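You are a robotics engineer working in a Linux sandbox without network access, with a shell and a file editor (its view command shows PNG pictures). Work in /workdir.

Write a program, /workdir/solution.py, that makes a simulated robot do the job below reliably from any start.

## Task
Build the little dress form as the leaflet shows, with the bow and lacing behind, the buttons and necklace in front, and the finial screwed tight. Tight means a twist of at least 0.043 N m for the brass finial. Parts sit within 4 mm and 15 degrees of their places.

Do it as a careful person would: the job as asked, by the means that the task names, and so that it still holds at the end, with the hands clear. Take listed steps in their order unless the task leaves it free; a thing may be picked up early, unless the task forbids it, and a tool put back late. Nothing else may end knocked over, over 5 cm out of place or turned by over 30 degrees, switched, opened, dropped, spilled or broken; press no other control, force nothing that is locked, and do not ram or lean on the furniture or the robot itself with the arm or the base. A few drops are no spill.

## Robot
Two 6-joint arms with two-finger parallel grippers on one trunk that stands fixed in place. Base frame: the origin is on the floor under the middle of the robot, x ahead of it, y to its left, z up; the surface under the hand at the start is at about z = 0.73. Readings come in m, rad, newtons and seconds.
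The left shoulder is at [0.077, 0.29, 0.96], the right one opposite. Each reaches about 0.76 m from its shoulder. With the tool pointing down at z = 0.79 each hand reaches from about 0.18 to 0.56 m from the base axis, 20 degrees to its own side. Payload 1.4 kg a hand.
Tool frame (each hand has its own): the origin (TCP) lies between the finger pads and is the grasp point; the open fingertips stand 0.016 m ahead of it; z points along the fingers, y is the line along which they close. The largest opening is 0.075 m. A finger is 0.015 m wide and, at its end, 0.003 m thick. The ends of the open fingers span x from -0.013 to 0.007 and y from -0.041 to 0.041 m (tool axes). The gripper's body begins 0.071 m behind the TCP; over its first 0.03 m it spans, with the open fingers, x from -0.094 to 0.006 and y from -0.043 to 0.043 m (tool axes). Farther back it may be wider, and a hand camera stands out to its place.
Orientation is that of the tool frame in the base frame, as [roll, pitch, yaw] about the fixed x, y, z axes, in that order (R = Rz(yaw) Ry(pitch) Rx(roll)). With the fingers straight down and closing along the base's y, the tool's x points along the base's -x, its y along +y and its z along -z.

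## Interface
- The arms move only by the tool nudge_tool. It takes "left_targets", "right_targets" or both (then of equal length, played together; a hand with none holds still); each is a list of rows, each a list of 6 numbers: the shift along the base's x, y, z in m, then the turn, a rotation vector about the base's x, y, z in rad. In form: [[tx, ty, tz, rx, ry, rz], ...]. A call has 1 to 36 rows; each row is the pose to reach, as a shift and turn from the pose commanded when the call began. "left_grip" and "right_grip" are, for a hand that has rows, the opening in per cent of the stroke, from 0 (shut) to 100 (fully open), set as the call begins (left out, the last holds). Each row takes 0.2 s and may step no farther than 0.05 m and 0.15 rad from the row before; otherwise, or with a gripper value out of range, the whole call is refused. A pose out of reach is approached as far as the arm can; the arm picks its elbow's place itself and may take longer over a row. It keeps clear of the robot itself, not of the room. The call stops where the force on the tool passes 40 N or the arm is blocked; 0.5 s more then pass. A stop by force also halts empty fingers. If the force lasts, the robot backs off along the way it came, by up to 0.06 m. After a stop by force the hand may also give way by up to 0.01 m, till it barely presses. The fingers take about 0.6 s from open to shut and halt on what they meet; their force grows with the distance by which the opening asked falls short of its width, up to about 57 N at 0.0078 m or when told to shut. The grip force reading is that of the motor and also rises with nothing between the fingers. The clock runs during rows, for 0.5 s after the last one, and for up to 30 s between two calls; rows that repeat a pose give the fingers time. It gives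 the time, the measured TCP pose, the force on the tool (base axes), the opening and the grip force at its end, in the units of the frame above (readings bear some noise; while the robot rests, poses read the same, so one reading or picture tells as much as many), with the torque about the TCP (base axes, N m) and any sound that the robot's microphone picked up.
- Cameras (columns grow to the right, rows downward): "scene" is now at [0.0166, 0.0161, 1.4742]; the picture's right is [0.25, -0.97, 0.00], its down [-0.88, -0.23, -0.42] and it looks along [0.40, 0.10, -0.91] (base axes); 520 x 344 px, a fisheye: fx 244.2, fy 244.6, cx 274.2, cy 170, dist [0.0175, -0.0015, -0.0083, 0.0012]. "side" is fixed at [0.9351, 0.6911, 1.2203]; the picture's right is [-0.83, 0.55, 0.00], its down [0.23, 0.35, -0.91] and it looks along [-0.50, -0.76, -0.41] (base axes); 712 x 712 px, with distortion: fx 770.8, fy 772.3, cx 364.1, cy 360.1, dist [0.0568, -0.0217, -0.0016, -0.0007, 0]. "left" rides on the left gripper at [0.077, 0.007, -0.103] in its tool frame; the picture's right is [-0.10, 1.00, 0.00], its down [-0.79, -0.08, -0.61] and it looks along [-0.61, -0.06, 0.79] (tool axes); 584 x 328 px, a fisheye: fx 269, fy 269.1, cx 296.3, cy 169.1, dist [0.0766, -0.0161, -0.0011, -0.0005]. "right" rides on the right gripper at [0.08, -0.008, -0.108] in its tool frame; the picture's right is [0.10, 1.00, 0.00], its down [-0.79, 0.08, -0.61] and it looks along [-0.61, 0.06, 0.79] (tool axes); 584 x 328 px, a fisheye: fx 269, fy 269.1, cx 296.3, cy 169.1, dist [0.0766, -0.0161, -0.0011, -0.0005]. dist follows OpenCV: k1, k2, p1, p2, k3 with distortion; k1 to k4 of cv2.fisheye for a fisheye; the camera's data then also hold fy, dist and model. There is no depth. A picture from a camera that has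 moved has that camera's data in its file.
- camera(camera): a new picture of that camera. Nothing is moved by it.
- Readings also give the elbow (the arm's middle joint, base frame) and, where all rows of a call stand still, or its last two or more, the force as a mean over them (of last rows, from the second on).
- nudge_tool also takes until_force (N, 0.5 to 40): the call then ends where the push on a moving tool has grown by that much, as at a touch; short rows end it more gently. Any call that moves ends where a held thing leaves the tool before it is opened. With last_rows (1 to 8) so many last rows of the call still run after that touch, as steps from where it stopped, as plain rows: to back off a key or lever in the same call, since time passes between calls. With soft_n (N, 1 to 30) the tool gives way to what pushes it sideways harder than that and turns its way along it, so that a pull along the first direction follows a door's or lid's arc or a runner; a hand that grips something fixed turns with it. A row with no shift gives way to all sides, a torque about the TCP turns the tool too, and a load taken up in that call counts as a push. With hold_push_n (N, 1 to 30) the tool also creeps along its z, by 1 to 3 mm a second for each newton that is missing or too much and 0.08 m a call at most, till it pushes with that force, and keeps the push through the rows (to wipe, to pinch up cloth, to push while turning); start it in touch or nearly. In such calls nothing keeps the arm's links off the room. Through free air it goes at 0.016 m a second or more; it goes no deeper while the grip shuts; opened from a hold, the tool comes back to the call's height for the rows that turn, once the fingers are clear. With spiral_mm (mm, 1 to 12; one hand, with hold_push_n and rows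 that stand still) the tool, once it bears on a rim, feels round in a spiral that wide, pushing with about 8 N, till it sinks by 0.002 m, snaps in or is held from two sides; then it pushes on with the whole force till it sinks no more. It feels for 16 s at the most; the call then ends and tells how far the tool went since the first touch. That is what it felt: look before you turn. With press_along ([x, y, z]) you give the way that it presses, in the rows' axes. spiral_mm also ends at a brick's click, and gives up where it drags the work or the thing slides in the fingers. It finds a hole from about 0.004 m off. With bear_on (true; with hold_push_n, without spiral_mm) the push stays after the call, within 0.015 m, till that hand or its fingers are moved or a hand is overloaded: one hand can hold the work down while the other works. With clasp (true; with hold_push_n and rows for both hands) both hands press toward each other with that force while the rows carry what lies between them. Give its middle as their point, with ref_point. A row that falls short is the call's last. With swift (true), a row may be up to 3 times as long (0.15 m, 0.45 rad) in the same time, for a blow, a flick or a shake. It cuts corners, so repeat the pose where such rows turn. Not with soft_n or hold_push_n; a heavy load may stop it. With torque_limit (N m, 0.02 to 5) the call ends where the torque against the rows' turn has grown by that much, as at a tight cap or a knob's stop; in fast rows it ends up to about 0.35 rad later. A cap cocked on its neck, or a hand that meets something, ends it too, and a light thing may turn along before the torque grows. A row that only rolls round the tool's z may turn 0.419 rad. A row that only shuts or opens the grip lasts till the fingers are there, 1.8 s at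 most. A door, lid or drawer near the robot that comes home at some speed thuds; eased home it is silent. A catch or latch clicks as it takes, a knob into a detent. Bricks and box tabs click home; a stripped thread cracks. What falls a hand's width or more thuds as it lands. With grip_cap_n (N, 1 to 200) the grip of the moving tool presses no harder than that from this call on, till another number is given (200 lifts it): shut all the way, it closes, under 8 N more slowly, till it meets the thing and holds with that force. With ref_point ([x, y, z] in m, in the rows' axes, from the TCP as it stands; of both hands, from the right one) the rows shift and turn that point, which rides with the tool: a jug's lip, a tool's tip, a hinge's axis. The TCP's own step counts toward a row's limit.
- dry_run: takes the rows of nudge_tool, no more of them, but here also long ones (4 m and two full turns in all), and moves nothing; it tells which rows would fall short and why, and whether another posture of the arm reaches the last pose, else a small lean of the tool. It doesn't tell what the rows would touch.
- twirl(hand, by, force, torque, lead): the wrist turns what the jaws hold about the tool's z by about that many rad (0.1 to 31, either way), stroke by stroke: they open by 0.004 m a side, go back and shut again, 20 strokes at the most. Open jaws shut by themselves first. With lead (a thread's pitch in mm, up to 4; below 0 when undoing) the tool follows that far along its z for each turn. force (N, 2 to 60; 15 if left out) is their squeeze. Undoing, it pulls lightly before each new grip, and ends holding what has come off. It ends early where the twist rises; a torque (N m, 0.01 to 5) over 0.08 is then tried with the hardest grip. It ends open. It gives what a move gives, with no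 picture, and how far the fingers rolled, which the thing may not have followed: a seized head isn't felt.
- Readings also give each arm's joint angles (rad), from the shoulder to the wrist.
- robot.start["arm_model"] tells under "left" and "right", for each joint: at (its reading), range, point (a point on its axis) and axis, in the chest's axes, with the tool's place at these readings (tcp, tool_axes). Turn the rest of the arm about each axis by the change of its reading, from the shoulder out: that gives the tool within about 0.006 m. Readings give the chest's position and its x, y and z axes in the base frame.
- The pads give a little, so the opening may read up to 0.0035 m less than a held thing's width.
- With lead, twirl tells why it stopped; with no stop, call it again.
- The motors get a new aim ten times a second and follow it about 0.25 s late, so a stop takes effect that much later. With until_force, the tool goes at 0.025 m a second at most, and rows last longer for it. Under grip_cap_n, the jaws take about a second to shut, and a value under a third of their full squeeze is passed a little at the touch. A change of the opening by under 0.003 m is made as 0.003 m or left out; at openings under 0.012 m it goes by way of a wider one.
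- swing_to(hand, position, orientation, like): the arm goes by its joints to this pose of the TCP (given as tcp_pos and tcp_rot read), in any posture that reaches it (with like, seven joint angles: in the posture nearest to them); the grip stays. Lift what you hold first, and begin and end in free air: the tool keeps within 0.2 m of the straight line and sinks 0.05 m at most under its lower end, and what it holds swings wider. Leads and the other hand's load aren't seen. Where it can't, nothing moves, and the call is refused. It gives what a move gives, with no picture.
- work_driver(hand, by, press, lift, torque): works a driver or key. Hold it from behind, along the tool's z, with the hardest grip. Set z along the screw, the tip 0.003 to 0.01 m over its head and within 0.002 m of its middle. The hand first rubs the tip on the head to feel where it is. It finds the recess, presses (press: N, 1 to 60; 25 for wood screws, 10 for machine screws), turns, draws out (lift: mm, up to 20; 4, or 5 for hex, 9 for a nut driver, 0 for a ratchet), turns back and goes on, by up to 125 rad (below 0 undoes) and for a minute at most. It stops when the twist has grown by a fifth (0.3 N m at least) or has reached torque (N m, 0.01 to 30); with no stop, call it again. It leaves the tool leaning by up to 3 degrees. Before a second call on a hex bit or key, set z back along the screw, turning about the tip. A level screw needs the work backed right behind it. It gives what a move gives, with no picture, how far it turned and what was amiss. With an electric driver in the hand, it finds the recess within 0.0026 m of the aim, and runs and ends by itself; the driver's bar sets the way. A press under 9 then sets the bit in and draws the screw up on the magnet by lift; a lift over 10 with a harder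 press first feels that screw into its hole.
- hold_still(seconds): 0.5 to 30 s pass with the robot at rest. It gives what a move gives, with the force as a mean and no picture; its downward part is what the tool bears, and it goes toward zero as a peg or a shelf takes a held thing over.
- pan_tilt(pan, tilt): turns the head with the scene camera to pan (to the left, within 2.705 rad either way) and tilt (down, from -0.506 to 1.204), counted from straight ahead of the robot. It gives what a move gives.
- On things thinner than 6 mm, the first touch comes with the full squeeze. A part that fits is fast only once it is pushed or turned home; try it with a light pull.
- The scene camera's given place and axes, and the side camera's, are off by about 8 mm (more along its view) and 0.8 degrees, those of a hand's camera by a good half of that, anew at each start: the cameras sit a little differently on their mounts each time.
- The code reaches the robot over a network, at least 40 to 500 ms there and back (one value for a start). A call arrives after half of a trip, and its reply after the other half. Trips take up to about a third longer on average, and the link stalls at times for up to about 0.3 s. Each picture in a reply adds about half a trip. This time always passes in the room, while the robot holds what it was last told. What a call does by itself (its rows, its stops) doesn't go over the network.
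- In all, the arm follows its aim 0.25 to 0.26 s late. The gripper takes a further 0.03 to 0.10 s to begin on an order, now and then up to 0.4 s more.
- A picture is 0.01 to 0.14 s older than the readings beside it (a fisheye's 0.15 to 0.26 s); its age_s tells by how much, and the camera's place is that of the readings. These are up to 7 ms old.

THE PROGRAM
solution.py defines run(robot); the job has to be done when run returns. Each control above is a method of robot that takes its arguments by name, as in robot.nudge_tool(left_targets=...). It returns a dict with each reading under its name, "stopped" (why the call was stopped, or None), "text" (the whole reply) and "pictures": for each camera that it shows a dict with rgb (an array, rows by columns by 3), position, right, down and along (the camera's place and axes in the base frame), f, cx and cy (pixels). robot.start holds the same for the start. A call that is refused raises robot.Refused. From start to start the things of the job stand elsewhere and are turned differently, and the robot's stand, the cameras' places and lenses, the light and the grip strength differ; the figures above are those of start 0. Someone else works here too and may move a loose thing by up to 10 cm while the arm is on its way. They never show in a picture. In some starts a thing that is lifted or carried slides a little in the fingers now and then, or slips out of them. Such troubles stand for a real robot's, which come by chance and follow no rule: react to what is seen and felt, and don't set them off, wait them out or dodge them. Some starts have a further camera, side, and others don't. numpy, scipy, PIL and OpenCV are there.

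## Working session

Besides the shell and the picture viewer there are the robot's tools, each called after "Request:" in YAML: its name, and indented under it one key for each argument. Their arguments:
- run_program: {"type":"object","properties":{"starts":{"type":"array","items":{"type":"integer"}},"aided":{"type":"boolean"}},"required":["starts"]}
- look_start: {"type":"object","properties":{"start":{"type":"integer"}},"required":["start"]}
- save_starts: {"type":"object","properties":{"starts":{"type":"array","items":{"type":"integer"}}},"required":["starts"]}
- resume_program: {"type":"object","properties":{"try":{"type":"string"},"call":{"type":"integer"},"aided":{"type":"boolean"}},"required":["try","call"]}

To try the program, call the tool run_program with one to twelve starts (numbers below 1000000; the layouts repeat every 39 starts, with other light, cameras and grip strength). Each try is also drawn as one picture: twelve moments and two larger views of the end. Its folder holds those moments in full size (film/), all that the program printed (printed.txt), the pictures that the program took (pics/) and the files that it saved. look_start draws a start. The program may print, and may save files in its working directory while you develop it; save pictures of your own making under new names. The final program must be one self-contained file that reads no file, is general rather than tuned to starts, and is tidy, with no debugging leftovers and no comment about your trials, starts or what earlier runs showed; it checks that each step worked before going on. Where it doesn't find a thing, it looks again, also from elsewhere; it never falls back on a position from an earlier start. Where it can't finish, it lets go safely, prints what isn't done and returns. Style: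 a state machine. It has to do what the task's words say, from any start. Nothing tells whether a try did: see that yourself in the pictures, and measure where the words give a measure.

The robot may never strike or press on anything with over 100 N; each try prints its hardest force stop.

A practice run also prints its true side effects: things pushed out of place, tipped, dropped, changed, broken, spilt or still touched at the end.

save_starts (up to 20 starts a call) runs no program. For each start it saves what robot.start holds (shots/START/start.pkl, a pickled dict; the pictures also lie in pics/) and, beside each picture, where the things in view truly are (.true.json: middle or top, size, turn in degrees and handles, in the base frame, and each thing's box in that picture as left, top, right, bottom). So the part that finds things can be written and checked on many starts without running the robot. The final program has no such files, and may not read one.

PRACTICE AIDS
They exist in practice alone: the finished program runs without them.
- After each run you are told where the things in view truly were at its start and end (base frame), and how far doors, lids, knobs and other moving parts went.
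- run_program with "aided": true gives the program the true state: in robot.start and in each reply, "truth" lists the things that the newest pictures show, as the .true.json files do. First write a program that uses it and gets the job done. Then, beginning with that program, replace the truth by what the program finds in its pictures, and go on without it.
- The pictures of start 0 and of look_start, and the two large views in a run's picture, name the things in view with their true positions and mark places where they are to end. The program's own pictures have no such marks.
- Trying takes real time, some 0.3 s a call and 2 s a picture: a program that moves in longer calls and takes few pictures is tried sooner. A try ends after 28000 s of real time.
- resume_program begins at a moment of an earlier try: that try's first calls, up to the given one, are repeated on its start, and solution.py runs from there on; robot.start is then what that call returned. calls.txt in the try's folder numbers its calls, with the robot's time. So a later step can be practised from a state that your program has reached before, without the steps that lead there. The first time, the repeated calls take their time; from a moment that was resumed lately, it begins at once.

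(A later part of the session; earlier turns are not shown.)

```bash
cd /workdir; cat src/80_plans.py src/85_handling.py
```

```text
# ---------------------------------------------------------------------------------------
# Grasps, and the choice of a move.
# ---------------------------------------------------------------------------------------

GRIP_POINT = np.array([0.0, 0.0, 11.5 * MM])
LIFT = 0.04
WORK_GAP = 4.5 * MM
ROUND = ("neck", "finial")
OPENING = {name: 0.028 for name in ORDER} | {"neck": 0.04}
GRIP_HEIGHT = {name: HEIGHT[name] + 8.6 * MM for name in ORDER} | {"neck": 11 * MM, "finial": 8.5 * MM}
ROUND_STEP = 15 * DEG
# Over how many such steps the hand has to be able to turn a part at its seat.
SWEEP_STEPS = {"neck": 7, "finial": 8}
EASY_ENOUGH = 0.12
# The fingers may meet a peg this much askew, at the cost of that share of ease.
SKEWS = {0: 1.0, -10 * DEG: 0.3, 10 * DEG: 0.3, -20 * DEG: 0.1, 20 * DEG: 0.1}

Move = namedtuple("Move", "ease name hand turn grasp spot")


def like_turns(name):
    """The turns about its axis that leave a part looking the same."""
    step = 2 * np.pi if name in FACED else ROUND_STEP if name in ROUND else np.pi / 2
    return spin(np.arange(0, 2 * np.pi - 0.01, step))


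def grasps_of(name):
    """Tool poses, in a part's frame, that take it by its peg, or by its body if it has none."""
    heading, tilt = grid(np.arange(4 if name in FACED else 1) * np.pi / 2, np.arange(-60, 71, 5) * DEG)
    grasps = [shift(GRIP_HEIGHT[name] * UP) @ tool_turn(heading, tilt)]
    if name == "finial":
        across = tool_turn(0.0, np.r_[-120:-60:10, 70:121:10] * DEG)
        grasps += [shift(height * UP) @ across for height in (GRIP_HEIGHT[name], 12.5 * MM)]
        grasps += [shift(HEIGHT[name] / 2 * UP) @ spin(np.array([-0.5, 0.5]) * np.pi, (1, 0, 0))]
    grasps = np.concatenate(grasps) @ shift(-GRIP_POINT)
    balls = hand_balls(OPENING[name])
    return grasps[(part_gap(name, np.eye(4), carry(grasps, balls[:, :3])) - balls[:, 3]).min(-1) > 0.5 * MM]


GRASPS = {name: grasps_of(name) for name in ORDER}


def below(name):
    return ORDER[ORDER.index(name) - 1]


def work_room(belief, hand, name):
    close = [below(name)] if name in ROUND else []
    return Room(belief, hand, OPENING[name], close, without=[name], other=False)


def ease_of(room, tools):
    """From 0 (not at all) to 1: how well an arm can work at each tool pose and straight above it."""
    q, gaps = room.fits(tools, WORK_JOINT_ROOM)
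    ease, free = np.zeros(gaps.shape), gaps > WORK_GAP
    tools = tools[free]
    q_above, gaps_above = room.fits(shift(LIFT * UP) @ tools, WORK_JOINT_ROOM)
    joints = np.minimum(room.joint_room(q[free]), room.joint_room(q_above))
    tilt = np.arctan2(-tools[:, 2, 0], -tools[:, 2, 2])
    ease[free] = ((joints / 0.35).clip(0, 1) * ((gaps_above - WORK_GAP) / 0.02).clip(0, 1)
                  / (1 + ((tilt - 0.5) / 0.8) ** 2 + (tools[:, 2, 1] / 0.3) ** 2))
    return ease


def grasp_ease(belief, hand, name, frames, wanted=True, sweep=1):
    """The ease of each wanted grasp on a part in each pose, and the like turn that gives it."""
    turns, wanted = like_turns(name), np.broadcast_to(wanted, len(GRASPS[name]))
    table = np.zeros(frames.shape[:-2] + (len(turns), len(wanted)))
    tools = frames[..., None, None, :, :] @ turns[:, None] @ GRASPS[name][wanted]
    table[..., wanted] = ease_of(work_room(belief, hand, name), tools)
    table = ndimage.minimum_filter1d(table, sweep, axis=-2, mode="wrap")
    return table.max(-2), turns[table.argmax(-2)]


def pick_ease(belief, hand, name):
    """Like grasp_ease, for a part where it is now; a loose peg turns to fit the fingers."""
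    skews = {0: 1.0} if name in ROUND else SKEWS
    askew = spin(np.array(list(skews), float))
    ease, turns = grasp_ease(belief, hand, name, belief.place(name) @ askew)
    ease = ease * np.array(list(skews.values()))[:, None]
    best = ease.argmax(0)
    return ease.max(0), askew[best] @ turns[best, np.arange(len(best))]


def is_built(belief, name):
    return name in belief.value and belief.root(name) == "foot"


def seat_of(belief, name):
    """Where a part belongs: upright on the one below it, turned like that one and the foot."""
    under = belief.place(below(name))
    yaw = yaw_of(under) + np.clip(wrap(yaw_of(belief.place("foot")) - yaw_of(under)), -2 * DEG, 2 * DEG)
    return shift(carry(under, HEIGHT[below(name)] * UP)) @ spin(yaw)


def built_up_to(belief, name):
    """A copy of the belief in which it is this part's turn."""
    future = belief.copy()
    for each in ORDER[1:ORDER.index(name)]:
        if not is_built(future, each):
            future.put(each, shift(HEIGHT[below(each)] * UP), np.zeros(6), below(each))
    return future


def seat_ease(future, hand, name):
    return grasp_ease(future, hand, name, seat_of(future, name), sweep=SWEEP_STEPS.get(name, 1))[0]


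def beside_stack(future, name, frames):
    """Whether a part in these poses can be lifted without touching what has been built."""
    widest = max(RADIUS[each] for each in ORDER if is_built(future, each))
    away = length((carry(frames, HEIGHT[name] / 2 * UP[None])[..., 0, :] - future.place("foot")[:3, 3])[..., :2])
    return (away > widest + RADIUS[name] + 8 * MM) | (widest <= RADIUS["foot"])


def best_move(moves):
    move = max(moves, key=lambda each: each.ease, default=None)
    return move if move and move.ease > 0 else None


def direct_move(belief, name):
    """The best way to take a part straight to its seat when it is its turn, or None."""
    future, moves = built_up_to(belief, name), []
    frame = belief.place(name)
    if not beside_stack(future, name, frame) or (name == "finial" and lean_of(frame) > 0.2):
        return None
    for hand in SIDE:
        here, turns = pick_ease(future, hand, name)
        ease = here * seat_ease(future, hand, name)
        best = ease.argmax()
        moves.append(Move(ease[best], name, hand, turns[best], GRASPS[name][best], None))
    return best_move(moves)


def free_spots(belief, name, count, random):
    """Upright poses on the board, within reach and with room round them, turned at random."""
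    half = BAIZE_HALF - RADIUS[name] - 5 * MM
    x, y, yaw = random.uniform(np.r_[-half, 0], np.r_[half, 2 * np.pi], (12 * count, 3)).T
    spots = belief.place("board") @ shift(np.c_[x, y, 0 * x]) @ spin(yaw)
    places = spots[:, :3, 3]
    free = np.min([length((places - arm_base(side))[:, :2]) for side in SIDE.values()], 0) < 0.62
    for other in belief.parts():
        if other != name:
            size = RADIUS["large hoop"] + 0.015 if other == "foot" else RADIUS[other]
            free &= length((places - belief.place(other)[:3, 3])[:, :2]) > size + RADIUS[name] + 0.02
    return spots[free][:count]


def onward_ease(belief, name, spots):
    """How easily a part could be taken to its seat from each of some spots."""
    future, ease = built_up_to(belief, name), np.zeros(len(spots))
    for hand in SIDE:
        seat = seat_ease(future, hand, name)
        there = grasp_ease(future, hand, name, spots, seat > 0.5 * seat.max())[0]
        ease = np.maximum(ease, (there * seat).max(-1))
    return ease


def moves_to(belief, name, spots):
    """For each spot, the best move that takes a part there."""
    moves = [[] for _ in spots]
    for hand in SIDE:
        here, turns = pick_ease(belief, hand, name)
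        there, spot_turns = grasp_ease(belief, hand, name, spots, here > 0)
        ease = here * there
        for i, best in enumerate(ease.argmax(-1)):
            moves[i].append(Move(ease[i, best], name, hand, turns[best], GRASPS[name][best],
                                 spots[i] @ spot_turns[i, best]))
    return [max(pair, key=lambda move: move.ease) for pair in moves]


def staging_move(belief, name, random, detour=True):
    """The best way to put a part where it can be taken to its seat from, or else halfway there."""
    spots = free_spots(belief, name, 100 if name in ROUND else 600, random)
    onward, lying = onward_ease(belief, name, spots), lean_of(belief.place(name)) > 1
    spots, onward = spots[onward > 2 * EASY_ENOUGH], onward[onward > 2 * EASY_ENOUGH]
    if lying:
        lean = random.choice([0, 10 * DEG, 20 * DEG], len(spots))
        spots = spots @ shift(np.outer(RADIUS[name] * np.sin(lean), UP)) @ spin(lean, (0, 1, 0))
    moves = moves_to(belief, name, spots)
    move = best_move(each._replace(ease=each.ease * later) for each, later in zip(moves, onward))
    if move or not detour:
        return move
    spots = free_spots(belief, name, 100 if name in ROUND else 600, random)
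    moves = moves_to(belief, name, spots @ lying_pose(name) if lying else spots)
    for move in sorted(moves, key=lambda each: -each.ease)[:6]:
        later = belief.copy()
        later.put(name, move.spot, np.zeros(6))
        if move.ease > 0 and staging_move(later, name, random, False):
            return move
    return None


def next_move(belief, random):
    """Puts awkward parts right while the form is still low, and else fetches the next one."""
    waiting = [name for name in ORDER if not is_built(belief, name)]
    for name in reversed(waiting):
        direct = direct_move(belief, name)
        if not direct or direct.ease < EASY_ENOUGH:
            staged = staging_move(belief, name, random)
            if staged and not (direct and direct.ease > 0.7 * staged.ease):
                return staged
    return direct


# ---------------------------------------------------------------------------------------
# Picking a part up, putting it down, and fitting it on the form.
# ---------------------------------------------------------------------------------------

GRIP_WIDTHS = {name: (6 * MM, 13 * MM) for name in ORDER} | {"neck": (18 * MM, 24 * MM),
                                                             "finial": (13 * MM, 23 * MM)}
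SEATED = sigmas(0.4, 0.15, 0.4, 30)
THREAD_LENGTH = 6 * MM


class Lost(Setback):
    """A part isn't where it was thought to be."""

    def __init__(self, name):
        super().__init__(f"the {name} isn't where it was expected")
        self.name = name


def is_seen(name, views):
    return any(name in view.seen and view.seen[name].support > 0.6 for view in views)


def look_at(rig, name, eyes):
    """Looks with some hands' cameras, of which at least one has to see the part."""
    views = [rig.look(hand) for hand in eyes]
    if not is_seen(name, views):
        raise Lost(name)
    return views


def raised(frame, height):
    return shift(height * UP) @ frame


def miss_of(belief, hand, tool):
    """By how much the grip point is off where it would be at a tool pose."""
    return carry(belief.place(hand), GRIP_POINT) - carry(tool, GRIP_POINT)


def make_way(rig, hand, tool):
    """Parks the other arm unless it is well clear of this one working at a tool pose."""
    belief = rig.belief
    own = placed_balls(belief, hand, belief.solve(hand, raised(tool, LIFT / 2)))
    if not (ball_gap(own[:, :3], placed_balls(belief, OTHER[hand])) - own[:, 3]).min() > 0.07:
        rig.park(OTHER[hand])


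def holds(rig, hand, name):
    least, most = GRIP_WIDTHS[name]
    return least < rig.width(hand) < most


def pick(rig, move):
    """Takes a part and lifts it."""
    belief, name, hand = rig.belief, move.name, move.hand

    def tool():
        return belief.place(name) @ move.turn @ move.grasp

    make_way(rig, hand, tool())
    rig.travel(hand, belief.solve(hand, raised(tool(), LIFT)), OPENING[name])
    belief.loosen(name, sigmas(1.5, 0, 0, 0 if name == "neck" else 3))
    for height in (0.014, 0.0):
        look_at(rig, name, [hand])
        if not work_room(belief, hand, name).fits(tool(), 0.02)[1] > WORK_GAP - 2 * MM:
            raise Setback(f"the {name} needs another grasp")
        rig.glide(hand, raised(tool(), height))
    for _ in range(3):
        look_at(rig, name, [hand])
        if length(miss_of(belief, hand, tool())) < 1.2 * MM:
            break
        rig.glide(hand, tool())
    rig.grip(hand, 0.0)
    if not holds(rig, hand, name):
        raise Setback(f"the fingers missed the {name}")
    askew = 0.0 if name in ROUND else wrap(yaw_of(move.turn), np.pi / 2) / 2
    belief.put(name, invert(move.grasp) @ spin(-askew), np.zeros(6), hand)
    belief.loosen(name, np.array([1.2 * MM, 0.3 * MM, 1.2 * MM, 0.7 * DEG, 2 * DEG, 0.7 * DEG]), GRIP_POINT)
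    belief.loosen_turn(name, abs(askew))
    rig.glide(hand, raised(belief.place(hand), LIFT), speed=0.012)
    check_load(rig, hand, [hand])


def check_load(rig, hand, eyes):
    """Finds out how the held part sits in the fingers, where it may have slid."""
    belief, name = rig.belief, rig.belief.held(hand)
    if not holds(rig, hand, name):
        raise Lost(name)
    for slide in (1, 4):
        belief.loosen(name, slide * np.array([MM, 0, MM, 0.3 * DEG, 2.5 * DEG, 0.3 * DEG]), GRIP_POINT)
        if is_seen(name, [rig.look(eye) for eye in eyes]):
            return
    raise Setback(f"the {name} has slid in the fingers")


def let_go(rig, hand, name):
    rig.grip(hand, OPENING[name])
    if rig.width(hand) < OPENING[name] - 4 * MM:
        rig.grip(hand, OPENING[name])


def put_down(rig, hand, spot):
    """Sets the held part on the board, at a pose in the base frame."""
    belief, name = rig.belief, rig.belief.held(hand)
    spot = invert(belief.place("board")) @ spot

    def tool():
        return belief.place("board") @ spot @ invert(belief.value[name])

    make_way(rig, hand, tool())
    rig.travel(hand, belief.solve(hand, raised(tool(), LIFT)))
    check_load(rig, hand, [hand])
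    rig.glide(hand, raised(tool(), 8 * MM), speed=0.012)
    rig.look(hand)
    rig.glide(hand, raised(tool(), 0.3 * MM), speed=0.004)
    let_go(rig, hand, name)
    if lean_of(spot) > 1:
        belief.put(name, spot, sigmas(3, 0.5, 2, 8), "board")
    else:
        rest = shift(spot[:3, 3] * (1, 1, 0)) @ spin(yaw_of(spot))
        belief.put(name, rest, sigmas(1.5 + 10 * lean_of(spot), 0.2, 0.2, 0 if name in ROUND else 3), "board")
    rig.glide(hand, raised(belief.place(hand), LIFT), speed=0.012)
    look_at(rig, name, [hand])


def socket_yaw(belief, view):
    """How the square hole in the neck's underside is turned, and how clearly it shows."""
    along, way = grid(np.linspace(-3.5, 3.5, 5), np.arange(4) * np.pi / 2)
    x, y, yaw = grid(np.linspace(-2, 2, 11), np.linspace(-2, 2, 11), np.arange(-45, 45, 2.5) * DEG)
    frames = belief.place("neck") @ shift(np.c_[x, y, 0 * x] * MM) @ spin(yaw)
    shades = []
    for half in (4.0, 5.9):
        square = (rot(np.outer(way, UP)) @ np.c_[0 * way + half, along * half / 4.2, 0 * way][..., None])[..., 0]
        shades.append(np.log(sample(view.image.mean(-1), view.pixels(carry(frames, square * MM))) + 5))
    scores = (shades[1] - shades[0]).mean(-1)
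    best = scores.reshape(-1, 36).max(0)
    return yaw[scores.argmax()], best.max() - best.min()


def show_socket(rig, hand):
    """Holds the neck's underside to the other hand's camera to learn how it is turned."""
    belief, eye = rig.belief, OTHER[hand]
    for _ in range(3):
        x, y, z, swing, tilt = rig.random.uniform(
            (0.25, -0.2, 0.85, -1.7, 1.2), (0.5, 0.2, 1.05, 0.0, 2.0), (1500, 5)).T
        tools = shift(np.c_[x, y, z]) @ tool_turn(SIDE[hand] * swing, tilt)
        rig.park(eye)
        q, gaps = Room(belief, hand).fits(tools, 0.2)
        necks = tools @ belief.value["neck"]
        wanted = unit(arm_base(SIDE[eye]) + [0.3, 0.0, 0.0] - necks[:, :3, 3])
        rig.travel(hand, q[np.argmax(gaps.clip(None, 0.06) * (1 - dot(necks[:, :3, 2], wanted)))])
        neck = belief.place("neck")
        if watch(rig, eye, carry(neck, 6 * MM * np.array([(1, 0, -1), (-1, 0, -1), (0, 1, -1), (0, -1, -1)])),
                 lambda rays: (-rays @ neck[:3, 2]).clip(0) ** 4):
            check_load(rig, hand, [hand, eye])
            yaw, clearness = socket_yaw(belief, rig.look(eye))
            if clearness > 0.1:
                belief.value["neck"] = belief.value["neck"] @ spin(yaw)
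                return
    raise Setback("the neck's socket can't be made out")


def turn_for_seat(belief, hand, name):
    """Of the held part's like turns, takes the one that is easiest at its seat."""
    turns = like_turns("column" if name == "neck" else name)
    tools = seat_of(belief, name) @ turns @ invert(belief.value[name])
    ease = ease_of(work_room(belief, hand, name), tools)
    if name == "finial":
        ease = np.min([np.roll(ease, steps) for steps in range(SWEEP_STEPS[name])], 0)
    belief.value[name] = belief.value[name] @ invert(turns[ease.argmax()])
    return ease.max() > 0


def watch_seat(rig, hand, name):
    """The hands whose cameras see a seat, once the other one has been brought to look at it."""
    belief, seat = rig.belief, seat_of(rig.belief, name)
    tool = seat @ invert(belief.value[name])
    points = carry(seat, np.array([(0, 0, -0.012), (0, 0, 0.0), (0, 0, 0.012 if name in ROUND else 0.035)]))

    def liking(rays):
        return (0.25 + (rays @ tool[:3, 1]) ** 2) / (1 + ((rays[:, 2] - 0.25) / 0.35) ** 2)

    clear_of = belief.solve(hand, raised(tool, 14 * MM))
    return [hand, OTHER[hand]] if watch(rig, OTHER[hand], points, liking, [clear_of]) else [hand]


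def line_up(rig, hand):
    """Brings the held part just over the peg or stud that it goes on; gives the cameras in use."""
    belief, name = rig.belief, rig.belief.held(hand)
    hover = 3.5 * MM + (8 * MM if name == "finial" else PEG_RISE)

    def tool(height):
        return raised(seat_of(belief, name), height) @ invert(belief.value[name])

    make_way(rig, hand, tool(0.0))
    rig.travel(hand, belief.solve(hand, tool(LIFT)))
    eyes = watch_seat(rig, hand, name)
    check_load(rig, hand, eyes)
    for attempt in range(6):
        rig.glide(hand, tool(hover), speed=0.008 if attempt == 0 else 0.003)
        views = look_at(rig, below(name), eyes)
        miss = gap(raised(seat_of(belief, name), hover), belief.place(name))
        if length(miss[:2]) < (0.6 + 0.1 * attempt) * MM and length(miss[3:]) < 2 * DEG and is_seen(name, views):
            return eyes
    raise Setback(f"the {name} can't be lined up")


def lower(rig, hand, height):
    """Lowers the held part to a height over its seat, and checks that nothing is in its way."""
    belief, name = rig.belief, rig.belief.held(hand)
    tool = raised(seat_of(belief, name), height) @ invert(belief.value[name])
    rig.glide(hand, tool, speed=0.003)
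    if miss_of(belief, hand, tool)[2] > 2.5 * MM or not holds(rig, hand, name):
        raise Setback(f"the {name} doesn't go on")


def loosen_form(belief, factor=1.0):
    """Allows for the built parts having shifted within their play."""
    for name in belief.parts():
        if is_built(belief, name):
            belief.loosen(name, factor * (sigmas(0.2, 0, 0, 0.3) if name == "foot" else sigmas(0.1, 0, 0.15, 0.7)))


def fit(rig, hand):
    """Puts the held part on its peg and checks that it has gone home."""
    belief, name = rig.belief, rig.belief.held(hand)
    eyes = line_up(rig, hand)
    lower(rig, hand, 6 * MM)
    lower(rig, hand, 0.7 * MM)
    let_go(rig, hand, name)
    turn = spin(yaw_of(invert(belief.place(below(name))) @ belief.place(name)))
    home = raised(turn, HEIGHT[below(name)])
    belief.put(name, home, sigmas(0.6, 1.5, 1.5, 0 if name == "neck" else 2), below(name))
    loosen_form(belief)
    rig.glide(hand, raised(belief.place(hand), LIFT), speed=0.008)
    look_at(rig, name, eyes)
    off = gap(home, belief.value[name])
    if off[2] > 2 * MM or length(off[3:5]) > 5 * DEG:
        belief.hand_over(name, "board")
        raise Setback(f"the {name} hasn't gone home")
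    belief.pin(name, home, SEATED)
```

```bash
cd /workdir; cat src/88_finial.py src/90_builder.py
```

```text
# ---------------------------------------------------------------------------------------
# Screwing the finial on.  The form is a torsion spring: every square joint turns freely
# through its play and then gives in step with the twist, so its wind-up is the gauge.
# ---------------------------------------------------------------------------------------

PITCH = 1 * MM
JOINTS = ORDER[1:-1]
# The wind-up of one joint: at the end of its play, and under about 0.1 N m.
PLAY, TIGHT = 5.5 * DEG, 9.0 * DEG
CAREFUL_TURN = 35 * DEG
# Ever smaller turns to and fro leave neighbouring joints at opposite ends of their play.
SETTLING_TURNS = PLAY * np.array([14, -10, 6, -2])


class Sweep:
    """An arc on which a tilted hand goes round the finial; angle 0 is its anticlockwise end."""

    def __init__(self, rig, hand=None):
        """Plans the easiest arc, or the one that begins where this hand holds the finial."""
        self.rig, self.belief, self.eyes = rig, rig.belief, None
        belief, steps = rig.belief, SWEEP_STEPS["finial"]
        self.span = (steps - 1) * ROUND_STEP
        if hand:
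            self.hand = hand
            self.grasp = invert(shift(belief.place("finial")[:3, 3])) @ belief.place(hand)
            return
        options = []
        for hand in SIDE:
            grasps = like_turns("finial")[:, None] @ GRASPS["finial"]
            ease = ease_of(work_room(belief, hand, "finial"), self.axis() @ grasps)
            ease = np.min([np.roll(ease, k, 0) for k in range(steps)], 0)
            options.append((ease.max(), hand, grasps.reshape(-1, 4, 4)[ease.argmax()]))
        ease, self.hand, self.grasp = max(options, key=lambda option: option[0])
        if ease == 0:
            raise Setback("the finial is out of reach")

    def axis(self, straight=True):
        """Where the finial would be if the form stood straight, or else where it is."""
        place = self.belief.place("finial")[:3, 3]
        return shift(np.r_[self.belief.place("foot")[:2, 3], place[2]] if straight else place)

    def tool(self, angle, straight=True):
        return self.axis(straight) @ spin(angle) @ self.grasp

    def arc(self, start, end, straight=True):
        return self.tool(np.linspace(start, end, 2 + int(abs(end - start) / (6 * DEG)))[1:], straight)

    def watch(self):
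        """Brings the other hand to where it sees the whole form and is clear of the arc."""
        points = carry(self.belief.place("foot"), np.outer([0.05, 0.14, 0.225], UP))
        clear_of = self.belief.solve(self.hand, self.tool(np.linspace(0, -self.span, 5)))
        if not watch(self.rig, OTHER[self.hand], points,
                     lambda rays: 1 / (1 + ((rays[:, 2] - 0.35) / 0.3) ** 2), clear_of):
            raise Setback("there is no place to watch the form from")

    def come(self, angle):
        """Brings the open hand from anywhere to the finial."""
        rig, hand = self.rig, self.hand
        make_way(rig, hand, self.tool(angle))
        rig.travel(hand, self.belief.solve(hand, raised(self.tool(angle), LIFT)), OPENING["finial"])
        self.watch()
        for height in (0.016, 0.0):
            look_at(rig, "finial", list(SIDE))
            rig.glide(hand, raised(self.tool(angle, False), height))

    def take(self, angle):
        rig, hand = self.rig, self.hand
        for _ in range(3):
            look_at(rig, "finial", [hand])
            if length(miss_of(self.belief, hand, self.tool(angle, False))) < 1.3 * MM:
                break
            rig.glide(hand, self.tool(angle, False), speed=0.003)
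        rig.grip(hand, 0.0)
        if not holds(rig, hand, "finial"):
            raise Setback("the fingers missed the finial")

    def turn(self, *angles):
        """Turns the held finial through some angles, the first being the present one."""
        self.rig.glide(self.hand, *np.concatenate([self.arc(*pair) for pair in zip(angles, angles[1:])]),
                       speed=0.04)
        loosen_form(self.belief, 1.5)
        if not holds(self.rig, self.hand, "finial"):
            raise Setback("the finial slipped out of the fingers")

    def go_back(self, angle):
        self.rig.glide(self.hand, *self.arc(angle, 0.0, False), speed=0.04)

    def leave(self):
        self.rig.glide(self.hand, raised(self.belief.place(self.hand), LIFT))


def read_twist(rig, hand, guess):
    """How far each joint of the form is turned, found from the foot up; guess is for each."""
    belief = rig.belief
    view = rig.look(hand, skip=ORDER)
    fit_edges(belief, view, ["foot"])
    seen = {}
    for name, turned in zip(JOINTS, np.broadcast_to(guess, len(JOINTS))):
        joint = belief.value[name]
        belief.value[name] = joint @ spin(turned - yaw_of(joint))
        belief.loosen_turn(name, 0.0 if name == "neck" else 3 * DEG)
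        seen |= fit_edges(belief, view, [name])
    view.seen = seen | fit_edges(belief, view, ["neck", "finial"])
    if sum(is_seen(name, [view]) for name in CAGES) < 2:
        raise Setback("the hoops can't be made out")
    return np.array([yaw_of(belief.value[name]) for name in JOINTS])


def wind_up(twist):
    """The clockwise turn of one joint, from those between the hoops, which show best."""
    return -np.average(twist[:4], weights=(1, 1, 4, 4))


def start_thread(rig, hand):
    """Sets the held finial on the stud and gives it a first turn."""
    belief = rig.belief
    line_up(rig, hand)
    lower(rig, hand, THREAD_LENGTH - 0.7 * MM)
    sweep = Sweep(rig, hand)
    belief.put("finial", shift((HEIGHT["neck"] + THREAD_LENGTH) * UP), sigmas(0.3, 0.5, 0.5, 0), "neck")
    sweep.watch()
    return sweep


def thread_left(belief):
    return belief.value["finial"][2, 3] - HEIGHT["neck"]


def stroke(sweep):
    """One clockwise stroke of the held finial, which is then let go; tells if it is tight."""
    rig, belief, eye = sweep.rig, sweep.belief, OTHER[sweep.hand]
    angle, wound = 0.0, PLAY
    careful = thread_left(belief) < 1.8 * MM
    while angle > -sweep.span + 3 * DEG and wound < TIGHT:
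        step = min(CAREFUL_TURN, (TIGHT + 0.8 * DEG - wound) * len(JOINTS) * 1.2) if careful else sweep.span
        step = min(step, sweep.span + angle)
        sunk = min(PITCH * step / (2 * np.pi), max(thread_left(belief), 0))
        belief.value["finial"] = raised(belief.value["finial"], -sunk)
        sweep.turn(angle, angle - step)
        angle -= step
        if careful:
            wound = wind_up(read_twist(rig, eye, -wound))
    if wound > PLAY + 0.5 * DEG:
        back = min((wound - PLAY) * len(JOINTS), -angle)
        sweep.turn(angle, angle + back)
        angle += back
    let_go(rig, sweep.hand, "finial")
    belief.loosen("finial", sigmas(0.1, 0.15, 0.2, 0))
    sweep.go_back(angle)
    read_twist(rig, eye, -PLAY)
    return wound >= TIGHT


def settle(sweep, twist):
    """Takes the twist and the bend out of the form, by its finial."""
    angles = np.r_[0, np.cumsum(SETTLING_TURNS)] - PLAY * len(JOINTS)
    angles = np.r_[twist, angles] if twist > angles[0] + 10 * DEG else angles
    angles = angles - (angles.max() + angles.min() + sweep.span) / 2
    sweep.come(angles[0])
    sweep.take(angles[0])
    sweep.turn(*angles)
    let_go(sweep.rig, sweep.hand, "finial")
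    sweep.leave()


def faults_of(belief):
    """What is still amiss with the form, in words."""
    faults, height = [], 0.0
    for name in ORDER[1:]:
        height += HEIGHT[below(name)]
        frame = invert(belief.place("foot")) @ belief.place(name)
        if length(frame[:3, 3] - height * UP) > 2.5 * MM or lean_of(frame) > 5 * DEG:
            faults.append(f"the {name} is out of line")
        if name not in ROUND and abs(yaw_of(frame)) > 10 * DEG:
            faults.append(f"the {name} is turned by {yaw_of(frame) / DEG:.0f} degrees")
    return faults


# ---------------------------------------------------------------------------------------
# The state machine.
# ---------------------------------------------------------------------------------------

MOST_SETBACKS, MOST_STEPS = 20, 160


class Builder:
    """Each state takes one step, checks it and returns the next state; None ends the job."""

    def __init__(self, robot):
        self.robot, self.rig = robot, Rig(robot)
        self.belief = self.rig.belief
        self.move = self.sweep = None
        self.last_places = []
        self.tight, self.settlings, self.setbacks = False, 0, 0

    def run(self):
        state = self.find_board
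        for _ in range(MOST_STEPS):
            try:
                state = state()
            except Setback as setback:
                print(f"Setback: {setback}.")
                self.setback, self.setbacks = setback, self.setbacks + 1
                state = self.recover if self.setbacks <= MOST_SETBACKS else None
            if state is None:
                break
        self.finish()

    def find_board(self):
        rig, belief = self.rig, self.belief
        for pan, tilt in ((-0.15, 1.0), (0.25, 1.1), (-0.4, 0.85)):
            self.robot.pan_tilt(pan=pan, tilt=tilt)
            if find_board(belief, rig.picture("scene")) or "board" in belief.value:
                for hand in SIDE:
                    rig.park(hand)
                    rig.grip(hand, STROKE)
                if find_board(belief, rig.picture("scene")):
                    return self.survey
        print("The board can't be found.")
        return None

    def survey(self):
        """Looks over the whole board, which also shows the arms' errors."""
        views = survey(self.rig, work_top(self.belief, 0.03), 10)
        if calibrate(self.belief, views) < SUPPORT_NEEDED:
            return self.find_board
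        self.take_in(views)
        return self.decide

    def take_in(self, views):
        belief, had_foot = self.belief, "foot" in self.belief.value
        Search(belief, views).find()
        for view in views:
            track(belief, view)
        if "foot" in belief.value and not had_foot:
            foot = belief.value["foot"]
            belief.value["foot"] = foot @ spin(wrap(yaw_of(foot), np.pi / 2) - yaw_of(foot))

    def search(self):
        """Looks for missing parts where they were last, and then everywhere."""
        if not self.last_places:
            return self.survey
        points = work_top(self.belief, 0.02)
        points = points[length((points - self.last_places.pop())[:, :2]) < 0.13]
        self.take_in(survey(self.rig, points, 4))
        return self.decide

    def decide(self):
        belief = self.belief
        if len(belief.parts()) < len(ORDER):
            return self.search
        if any(belief.held(hand) for hand in SIDE):
            return self.put_aside
        if is_built(belief, "finial"):
            return self.inspect if self.tight else self.take_finial
        self.move = next_move(belief, self.rig.random)
        if self.move is None:
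            raise Setback("no hand can fetch the next part")
        return self.fetch

    def fetch(self):
        pick(self.rig, self.move)
        return self.fit if self.move.spot is None else self.stage

    def stage(self):
        put_down(self.rig, self.move.hand, self.move.spot)
        return self.decide

    def put_aside(self):
        """Frees a hand of a part that can't go on the way it is held."""
        belief = self.belief
        hand = next(hand for hand in SIDE if belief.held(hand))
        name = belief.held(hand)
        spots = free_spots(belief, name, 300, self.rig.random)
        ease = ease_of(work_room(belief, hand, name), spots @ invert(belief.value[name]))
        if not ease.any():
            raise Setback(f"there is no place for the {name}")
        put_down(self.rig, hand, spots[np.argmax(ease * (0.1 + onward_ease(belief, name, spots)))])
        return self.decide

    def fit(self):
        hand, name = self.move.hand, self.move.name
        if name == "neck":
            show_socket(self.rig, hand)
        if not turn_for_seat(self.belief, hand, name):
            return self.put_aside
        if name == "finial":
            self.sweep = start_thread(self.rig, hand)
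            return self.screw
        fit(self.rig, hand)
        return self.decide

    def take_finial(self):
        self.sweep = Sweep(self.rig)
        self.sweep.come(0.0)
        self.sweep.take(0.0)
        return self.screw

    def screw(self):
        self.tight = stroke(self.sweep)
        if self.tight:
            self.sweep.leave()
            return self.inspect
        self.sweep.take(0.0)
        return self.screw

    def inspect(self):
        """Looks whether the form stands straight and untwisted."""
        self.sweep = Sweep(self.rig)
        self.sweep.watch()
        guess = [yaw_of(self.belief.value[name]) for name in JOINTS]
        read_twist(self.rig, OTHER[self.sweep.hand], guess)
        return self.straighten if faults_of(self.belief) and self.settlings < 3 else None

    def straighten(self):
        belief = self.belief
        self.settlings += 1
        settle(self.sweep, yaw_of(invert(belief.place("foot")) @ belief.place("neck")))
        read_twist(self.rig, OTHER[self.sweep.hand], PLAY * np.array([-1, 1, 1, -1, -1, 1, 1, -1]))
        return self.inspect

    def recover(self):
        """Gets the hands clear after a setback and drops what is no longer known."""
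        rig, belief = self.rig, self.belief
        lost = [self.setback.name] if isinstance(self.setback, Lost) else []
        for hand in SIDE:
            name = belief.held(hand)
            if name and not holds(rig, hand, name):
                lost.append(name)
            if (not name or name in lost) and rig.width(hand) < OPENING["foot"] - 4 * MM:
                rig.grip(hand, OPENING["finial"])
            above = raised(belief.place(hand), LIFT)
            room = Room(belief, hand, other=False)
            if room.gaps(belief.joints(hand)) < TRAVEL_GAP and room.fits(above, 0.0)[1] > -1:
                rig.glide(hand, above)
        for name in set(lost):
            self.last_places.append(belief.place(name)[:3, 3])
            for each in ORDER[ORDER.index(name):] if is_built(belief, name) else [name]:
                if each == name or belief.parent.get(each) in ORDER:
                    belief.forget(each)
        return self.decide

    def finish(self):
        """Takes the hands clear and says what isn't done."""
        belief = self.belief
        for hand in SIDE if "board" in belief.value else ():
            try:
                self.rig.park(hand)
            except Setback as setback:
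                print(f"Setback: {setback}.")
        undone = [f"the {name} isn't fitted" for name in ORDER[1:] if not is_built(belief, name)]
        undone = undone or faults_of(belief) + ["the finial isn't tight"] * (not self.tight)
        print("Not done: " + "; ".join(undone) + "." if undone else "The dress form is built.")


def run(robot):
    Builder(robot).run()
```

```bash
cd /workdir; cat src/40_belief.py src/55_search.py
```

```text
# ---------------------------------------------------------------------------------------
# The belief: a Kalman filter over the arms' errors and a tree of poses.
# ---------------------------------------------------------------------------------------

Posture = namedtuple("Posture", "q sense width")

# An arm's errors: for each joint an offset, a sag for each N m, its play and what is left
# over and changes with each move; then a shift of the whole arm.
ARM_MEAN = DEG * np.r_[np.zeros(6), 0, 0.03, 0.09, 0.2, 0.1, 0, np.full(6, 0.06), np.zeros(9)]
ARM_SIGMA = np.r_[DEG * np.array([0.7, 0.7, 0.7, 2.7, 2.7, 2.7, 0, 0.02, 0.04, 0.12, 0.15, 0]),
                  np.full(6, 0.07 * DEG), DEG * np.array([0.12, 0.13, 0.12, 0.16, 0.18, 0.2]),
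                  np.full(3, 0.012)]
SLACK, SLACK_SPAN = slice(18, 24), 0.05


def sigmas(across, up, lean, yaw):
    """The uncertainty of a pose, from mm and degrees."""
    return np.array([across * MM, across * MM, up * MM, lean * DEG, lean * DEG, yaw * DEG])


class Belief:
    """Named values with one joint covariance.  A pose is kept in its parent's frame."""

    def __init__(self):
        self.value, self.parent, self.slot, self.posture = {}, {}, {}, {}
        self.cov = np.zeros((0, 0))
        for hand, side in SIDE.items():
            self.put(hand, ARM_MEAN, ARM_SIGMA)
            self.put(hand + " camera", camera_mount(side), sigmas(3.7, 4.7, 0.45, 0.4), hand)

    def copy(self):
        twin = object.__new__(Belief)
        twin.__dict__ = {key: item.copy() for key, item in self.__dict__.items()}
        return twin

    def restore(self, earlier):
        self.__dict__ = earlier.copy().__dict__

    def put(self, name, value, sigma, parent=None):
        """Sets a value anew, forgetting all that was known of it."""
        if name not in self.slot:
            self.slot[name] = slice(len(self.cov), len(self.cov) + len(sigma))
            self.cov = np.pad(self.cov, (0, len(sigma)))
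        own = self.slot[name]
        self.value[name], self.parent[name] = value, parent
        self.cov[own] = self.cov[:, own] = 0
        self.cov[own, own] = np.diag(np.square(sigma))

    def forget(self, name):
        self.value.pop(name, None)
        self.parent.pop(name, None)

    def parts(self):
        return [name for name in ORDER if name in self.value]

    def root(self, name):
        """The lowest part of those that a part is built on."""
        return self.root(self.parent[name]) if self.parent[name] in ORDER else name

    def held(self, hand):
        return next((name for name in self.parts() if self.parent[name] == hand), None)

    def correct(self, step):
        for name, value in self.value.items():
            own = step[self.slot[name]]
            self.value[name] = value + own if name in SIDE else nudged(value, own)

    def move_arm(self, hand, posture):
        """Takes over new readings; the joints' slack changes the more, the farther they went."""
        went = abs(posture.q - self.posture[hand].q) if hand in self.posture else np.ones(6)
        kept = 0.95 * np.exp(-went / SLACK_SPAN)
        slack = np.arange(len(self.cov))[self.slot[hand]][SLACK]
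        self.cov[slack] *= kept[:, None]
        self.cov[:, slack] *= kept
        self.cov[slack, slack] += (1 - kept**2) * ARM_SIGMA[SLACK] ** 2
        self.value[hand] = self.value[hand].copy()
        self.value[hand][SLACK] *= kept
        self.posture[hand] = posture

    def shake_arm(self, hand, factor):
        """Allows for the joints lying so many times farther off their readings than usual."""
        slack = np.arange(len(self.cov))[self.slot[hand]][SLACK]
        self.cov[slack, slack] += (factor * ARM_SIGMA[SLACK]) ** 2

    @staticmethod
    def joint_terms(hand, q, sense, went=0.0):
        """What each of an arm's four kinds of joint error is multiplied by."""
        torques = gravity_torques(forward(SIDE[hand], q))
        return np.stack(np.broadcast_arrays(1.0, torques, -sense, np.exp(-went / SLACK_SPAN)), -2)

    def joint_error(self, hand, q, sense, went=0.0):
        return (self.joint_terms(hand, q, sense, went) * self.value[hand][:24].reshape(4, 6)).sum(-2)

    def joints(self, hand):
        """The arm's true joint angles."""
        q, sense, _ = self.posture[hand]
        return q + self.joint_error(hand, q, sense)

    def arm_shift(self, hand):
        return self.value[hand][24:]

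    def solve(self, hand, tool):
        """The true joint angles that bring the tool to a pose."""
        return inverse(SIDE[hand], shift(-self.arm_shift(hand)) @ tool)

    def place(self, name):
        """The pose of a thing, or of a hand's tool, in the base frame."""
        if name is None:
            return np.eye(4)
        if name in SIDE:
            return shift(self.arm_shift(name)) @ forward(SIDE[name], self.joints(name)).tool
        return self.place(self.parent[name]) @ self.value[name]

    def motion(self, name):
        """How a thing moves (about the base's origin) with each number of the belief."""
        if name is None:
            return np.zeros((6, len(self.cov)))
        result = self.motion(self.parent[name])
        if name in SIDE:
            chain = forward(SIDE[name], self.joints(name))
            joints = np.c_[np.cross(chain.pivots + self.arm_shift(name), chain.axes), chain.axes].T
            terms = self.joint_terms(name, *self.posture[name][:2])
            result[:, self.slot[name]] = np.hstack([joints * term for term in terms] + [np.eye(6, 3)])
        else:
            result[:, self.slot[name]] = self._own_motion(name)
        return result

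    def _own_motion(self, name):
        above = self.place(self.parent[name])
        turn, origin = above[:3, :3], carry(above, self.value[name][:3, 3])
        return np.block([[turn, skew(origin) @ turn], [np.zeros((3, 3)), turn]])

    def hand_over(self, name, parent):
        """Lets a thing, where it is now, ride on another one."""
        relative = self.motion(name) - self.motion(parent)
        self.value[name] = invert(self.place(parent)) @ self.place(name)
        self.parent[name] = parent
        change = np.eye(len(self.cov))
        change[self.slot[name]] = np.linalg.solve(self._own_motion(name), relative)
        self.cov = change @ self.cov @ change.T

    def loosen(self, name, sigma, about=None):
        """Allows for a thing having moved in its parent's frame, turning about a point there."""
        lever = np.zeros(3) if about is None else about - self.value[name][:3, 3]
        effect = np.block([[np.eye(3), skew(lever)], [np.zeros((3, 3)), np.eye(3)]]) * sigma
        self.cov[self.slot[name], self.slot[name]] += effect @ effect.T

    def loosen_turn(self, name, sigma):
        """Allows for a thing having turned about its own axis."""
        effect = np.r_[0, 0, 0, sigma * self.value[name][:3, 2]]
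        self.cov[self.slot[name], self.slot[name]] += np.outer(effect, effect)

    def pin(self, name, value, sigma):
        """Takes in that a thing has this pose in its parent's frame, as surely as sigma says."""
        own = self.slot[name]
        gain = self.cov[:, own] @ np.linalg.inv(self.cov[own, own] + np.diag(np.square(sigma)))
        self.correct(gain @ gap(self.value[name], value))
        self.cov = self.cov - gain @ self.cov[own]

    def doubt(self, name):
        return np.sqrt(np.diag(self.cov)[self.slot[name]])


# ---------------------------------------------------------------------------------------
# Finding the board and the parts where nothing is known of their places.
# ---------------------------------------------------------------------------------------

def find_board(belief, view):
    """Sets the board on the most teal rectangle of the head's picture; tells if that fits."""
    cell, half = 0.006, 125
    x, y = np.meshgrid(*[np.arange(-half, half + 1) * cell] * 2)
    middle = np.array([0.45, 0.0, BOARD_TOP])
    points = np.stack([x, y, 0 * x], -1).reshape(-1, 3) + middle
    view.aim(belief)
    logs = np.log(sample(view.image, view.pixels(points)) + 10)
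    teal = np.clip((logs[:, 1] - logs[:, 0] + 0.04) / 0.1, -1, 1) * view.sees(points)
    teal = teal.reshape(x.shape).astype(np.float32)
    size, best = tuple(int(2 * h / cell) | 1 for h in BAIZE_HALF), (0.0, None)
    for yaw in np.arange(-180, 0, 1.5) * DEG:
        turn = spin(yaw)[:2, :2]
        warp = np.c_[turn, half - turn @ (half, half)]
        turned = cv2.warpAffine(teal, warp, teal.shape, flags=cv2.INTER_LINEAR | cv2.WARP_INVERSE_MAP)
        _, score, _, spot = cv2.minMaxLoc(cv2.blur(turned, size, borderType=cv2.BORDER_CONSTANT))
        if score > best[0]:
            best = score, shift(middle + np.r_[turn @ (np.array(spot) - half) * cell, 0]) @ spin(yaw)
    if best[0] < 0.1:
        return False
    belief.put("board", best[1], sigmas(20, 0.5, 0.03, 2.5))
    return mean_support(fit_edges(belief, view, ["board"])) > SUPPORT_NEEDED


def calibrate(belief, views):
    """Corrects the belief by the board in some views, in the order that fits them best."""
    best, best_support = None, 0.0
    random = np.random.default_rng(0)
    for attempt in range(8):
        trial = belief.copy()
        for index in random.permutation(len(views)):
            track(trial, views[index])
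        support = np.mean([mean_support(fit_edges(at(trial, view), view, ["board"])) for view in views])
        if support > best_support:
            best, best_support = trial, support
        if attempt >= 2 and best_support > 0.85:
            break
    if best:
        belief.restore(at(best, views[-1]))
    return best_support


def at(belief, view):
    """A copy of the belief with the arms as they were in a view."""
    twin = belief.copy()
    for hand, posture in view.postures.items():
        twin.move_arm(hand, posture)
    return twin


TILE = np.stack(grid(*[np.arange(-20, 21, 2) * MM] * 2), -1)
Rest = namedtuple("Rest", "frame sigma")
Guess = namedtuple("Guess", "score name frame sigma")


def lying_pose(name):
    return shift(RADIUS[name] * UP) @ spin(np.pi / 2, (0, 1, 0)) @ shift(-HEIGHT[name] / 2 * UP)


def rests_of(name, tumbled):
    """Ways for a part to rest on a level top, with its middle over the origin."""
    steps = {"neck": 1, "finial": 1, "foot": 3, "column": 3}.get(name, 5 if name in CAGES else 6)
    span = np.pi if name in FACED else np.pi / 2
    rests = [Rest(spin(yaw), sigmas(3, 0.3, 0.2, 0 if steps == 1 else 12))
             for yaw in np.arange(steps) * span / steps]
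    if name == "finial":
        rests += [Rest(spin(yaw) @ lying_pose(name), sigmas(3, 1, 4, 12)) for yaw in np.arange(12) * np.pi / 6]
    return rests


def rests_at(name, spot, tumbled):
    """The poses, in the board's frame, that a part may have near a spot."""
    level, beyond, rests = rests_of(name, tumbled), abs(spot) - BOARD_HALF, []
    if beyond.max() < 0.01:
        rests += level
    if beyond.max() > -0.005:
        rests += [Rest(shift(-BOARD_THICKNESS * UP) @ frame, sigma) for frame, sigma in level]
    if -0.012 < beyond.max() < RADIUS[name] + 0.005 and RADIUS[name] > 0.015:
        outward = np.r_[np.sign(spot) * (beyond == beyond.max()), 0]
        tipped = shift(-3 * MM * UP) @ spin(BOARD_THICKNESS / RADIUS[name], np.cross(UP, outward))
        rests += [Rest(tipped @ frame, sigmas(3, 2, 5, 12)) for frame, _ in level if lean_of(frame) < 0.1]
    return [Rest(shift(np.r_[spot, 0]) @ frame, sigma) for frame, sigma in rests]


def edge_charts(view, by_hue):
    """For eight directions, how much each pixel looks like an edge across that direction."""
    image = cv2.GaussianBlur(view.image, (0, 0), 0.7)
    image = hues(image) if by_hue else (image / 255) ** 1.9
    dx, dy = (cv2.Sobel(image, -1, *order, scale=1 / 8) for order in ((1, 0), (0, 1)))
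    level = 0.45 if by_hue else cv2.GaussianBlur(image.mean(-1), (0, 0), 3) + 0.012
    size = np.sqrt(dot(dx, dx) + dot(dy, dy)) / level
    angle = np.arctan2(2 * dot(dx, dy), dot(dx, dx) - dot(dy, dy)) / 2
    shown = view.shows(np.stack(np.meshgrid(*map(np.arange, view.lens.size)), -1))
    charts = []
    for direction in np.arange(8) * np.pi / 8:
        chart = (np.minimum(4 * size, 1) ** 2 * np.cos(angle - direction) ** 10).astype(np.float32)
        chart = cv2.GaussianBlur(cv2.dilate(chart, np.ones((3, 3), np.uint8)), (0, 0), 1.0)
        charts.append(np.where(shown, chart, 0.35))
    return np.array(charts, np.float16)


class Search:
    """Looks for missing parts in some views: by blobs, then by outlines, then by full fits."""

    def __init__(self, belief, views):
        self.belief, self.views, self.board = belief, views, belief.place("board")
        for view in views:
            own = at(belief, view)
            fit_edges(own, view, ["board"])
            view.aim(own)
            view.frame = self.board @ invert(own.place("board")) @ view.frame
        self.charts = {}
        self.cells = np.stack(np.meshgrid(np.arange(-0.54, 0.54, 2 * MM), np.arange(-0.23, 0.17, 2 * MM)), -1)
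        self.points = carry(self.board, np.dstack([self.cells, np.full(self.cells.shape[:2], 0.008)]))
        self.busy = self.busy_map()

    def busy_map(self):
        """Where the views show edges both along and across the board, which its rim doesn't."""
        total, weights = 0.0, 10.0
        for view in self.views:
            logs = np.log(sample(cv2.GaussianBlur(view.image, (0, 0), 0.8), view.pixels(self.points)) + 15)
            shown = view.sees(self.points.reshape(-1, 3)).reshape(logs.shape[:2])
            shown = ndimage.minimum_filter(shown, 5)
            changes = [ndimage.maximum_filter(shown * length(np.roll(logs, 2, axis) - np.roll(logs, -2, axis)), 5)
                       for axis in (0, 1)]
            weight = shown / length(self.points - view.frame[:3, 3]) ** 4
            total, weights = total + weight * np.minimum(np.min(changes, 0) / 0.5, 1), weights + weight
        return total / weights

    def blobs(self, name):
        """Spots that are busy all over the size of a part and not taken by another."""
        busy = self.busy.copy()
        for other in self.belief.parts():
            busy[part_gap(other, self.belief.place(other), self.points) < 4 * MM] = 0
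        busy, spots = cv2.GaussianBlur(busy, (0, 0), 0.55 * RADIUS[name] / (2 * MM)), []
        while len(spots) < (8 if RADIUS[name] > 0.04 else 18) and busy.max() > 0.35:
            spots.append(self.cells[np.unravel_index(busy.argmax(), busy.shape)])
            busy[length(self.cells - spots[-1]) < max(0.025, 0.8 * RADIUS[name])] = 0
        return spots

    def best_views(self, name, spot, count):
        """The numbers of the views that would show a part at a spot best."""
        points = np.vstack([np.eye(3), -np.eye(3)]) * (RADIUS[name], RADIUS[name], 0.018)
        points = carry(self.board, points + np.r_[spot, 0.018])
        worth = np.array([view.sees(points).mean() ** 3 / length(view.frame[:3, 3] - points[0]) ** 2
                          for view in self.views])
        return [i for i in np.argsort(-worth)[:count] if worth[i] > max(0.2 * worth.max(), 2.0)]

    def outline_scores(self, name, frame, number):
        """How well a part's outline lies on the edges of a view, for each shift within a tile."""
        view, frame = self.views[number], self.board @ frame
        contour = SHAPES[name].contour(carry(invert(frame), view.frame[:3, 3]))
        along = np.cumsum(contour.spacing * (contour.kind != CREASE))
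        chosen = np.searchsorted(along, (np.arange(60) + 0.5) / 60 * along[-1])
        points, normals = carry(frame, contour.points[chosen]), contour.normals[chosen] @ frame[:3, :3].T
        onward = np.cross(normals, unit(view.frame[:3, 3] - points))
        pixels = view.pixels(points + MM * np.array(np.broadcast_arrays(0.0, *self.board[:3, :2].T, onward)))
        slopes = (pixels[1:] - pixels[0]) / MM
        direction = np.round(np.arctan2(slopes[2, :, 0], -slopes[2, :, 1]) * 8 / np.pi).astype(int) % 8
        moved = pixels[0] + (TILE @ slopes[:2].reshape(2, -1)).reshape(-1, 60, 2) + 0.5
        column, row = moved.clip(0, view.lens.size - 1).astype(int).transpose(2, 0, 1)
        key = number, name == "finial"
        if key not in self.charts:
            self.charts[key] = edge_charts(view, key[1])
        return self.charts[key][direction, row, column].mean(1, np.float32)

    def is_taken(self, name, frame):
        """Whether a part in this pose would reach into one that has been found."""
        middle = carry(self.board @ frame, HEIGHT[name] / 2 * UP)
        return any(part_gap(other, self.belief.place(other), middle) < min(0.5 * RADIUS[name], 0.012)
                   for other in self.belief.parts())

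    def guesses(self, name, tumbled):
        """The few poses in which a part's outline fits best."""
        found, chosen, most = [], [], 8 if name == "finial" or tumbled else 3
        for spot in self.blobs(name):
            numbers = self.best_views(name, spot, 3)
            for frame, sigma in rests_at(name, spot, tumbled) if numbers else ():
                scores = np.mean([self.outline_scores(name, frame, number) for number in numbers], 0)
                found.append(Guess(scores.max(), name, shift(np.r_[TILE[scores.argmax()], 0]) @ frame, sigma))
        found.sort(key=lambda guess: -guess.score)
        for guess in found:
            near = sum(length(guess.frame[:2, 3] - other.frame[:2, 3]) < 0.025 for other in chosen)
            if (len(chosen) < 2 * most and near < most and guess.score > 0.85 * found[0].score
                    and not self.is_taken(name, guess.frame)):
                chosen.append(guess)
        if name in FACED:
            chosen += [guess._replace(frame=guess.frame @ spin(np.pi)) for guess in chosen]
        return chosen

    def checked(self, guess):
        """The guess after a fit to the edges, scored by how closely they bear it out."""
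        trial, name = self.belief.copy(), guess.name
        trial.put(name, guess.frame, guess.sigma, "board")
        views = [copy.copy(self.views[i]) for i in self.best_views(name, guess.frame[:2, 3], 4)]
        for view in views:
            trial = at(trial, view)
            fit_edges(trial, view, [name])
        trial.put(name, trial.value[name], sigmas(0.3, 0.1, 0.1, 0.5), "board")
        seen = [sighting for view in views for sighting in fit_edges(at(trial, view), view, [name]).values()]
        score = sum(s.closeness * s.points for s in seen) / (sum(s.points for s in seen) + 5)
        return guess._replace(score=score, frame=trial.value[name])

    def find(self, tumbled=False):
        """Puts those of the missing parts that it finds into the belief, the large ones first."""
        self.log = []
        for group in (CAGES, ["foot"], FACED, ["column", "neck"], ["finial"]):
            guesses = [self.checked(guess) for name in group if name not in self.belief.value
                       for guess in self.guesses(name, tumbled)]
            self.log += guesses
            for score, name, frame, sigma in sorted(guesses, key=lambda guess: -guess.score):
                if score > 0.3 and name not in self.belief.value and not self.is_taken(name, frame):
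                    self.belief.put(name, frame, sigma / 2, "board")
```

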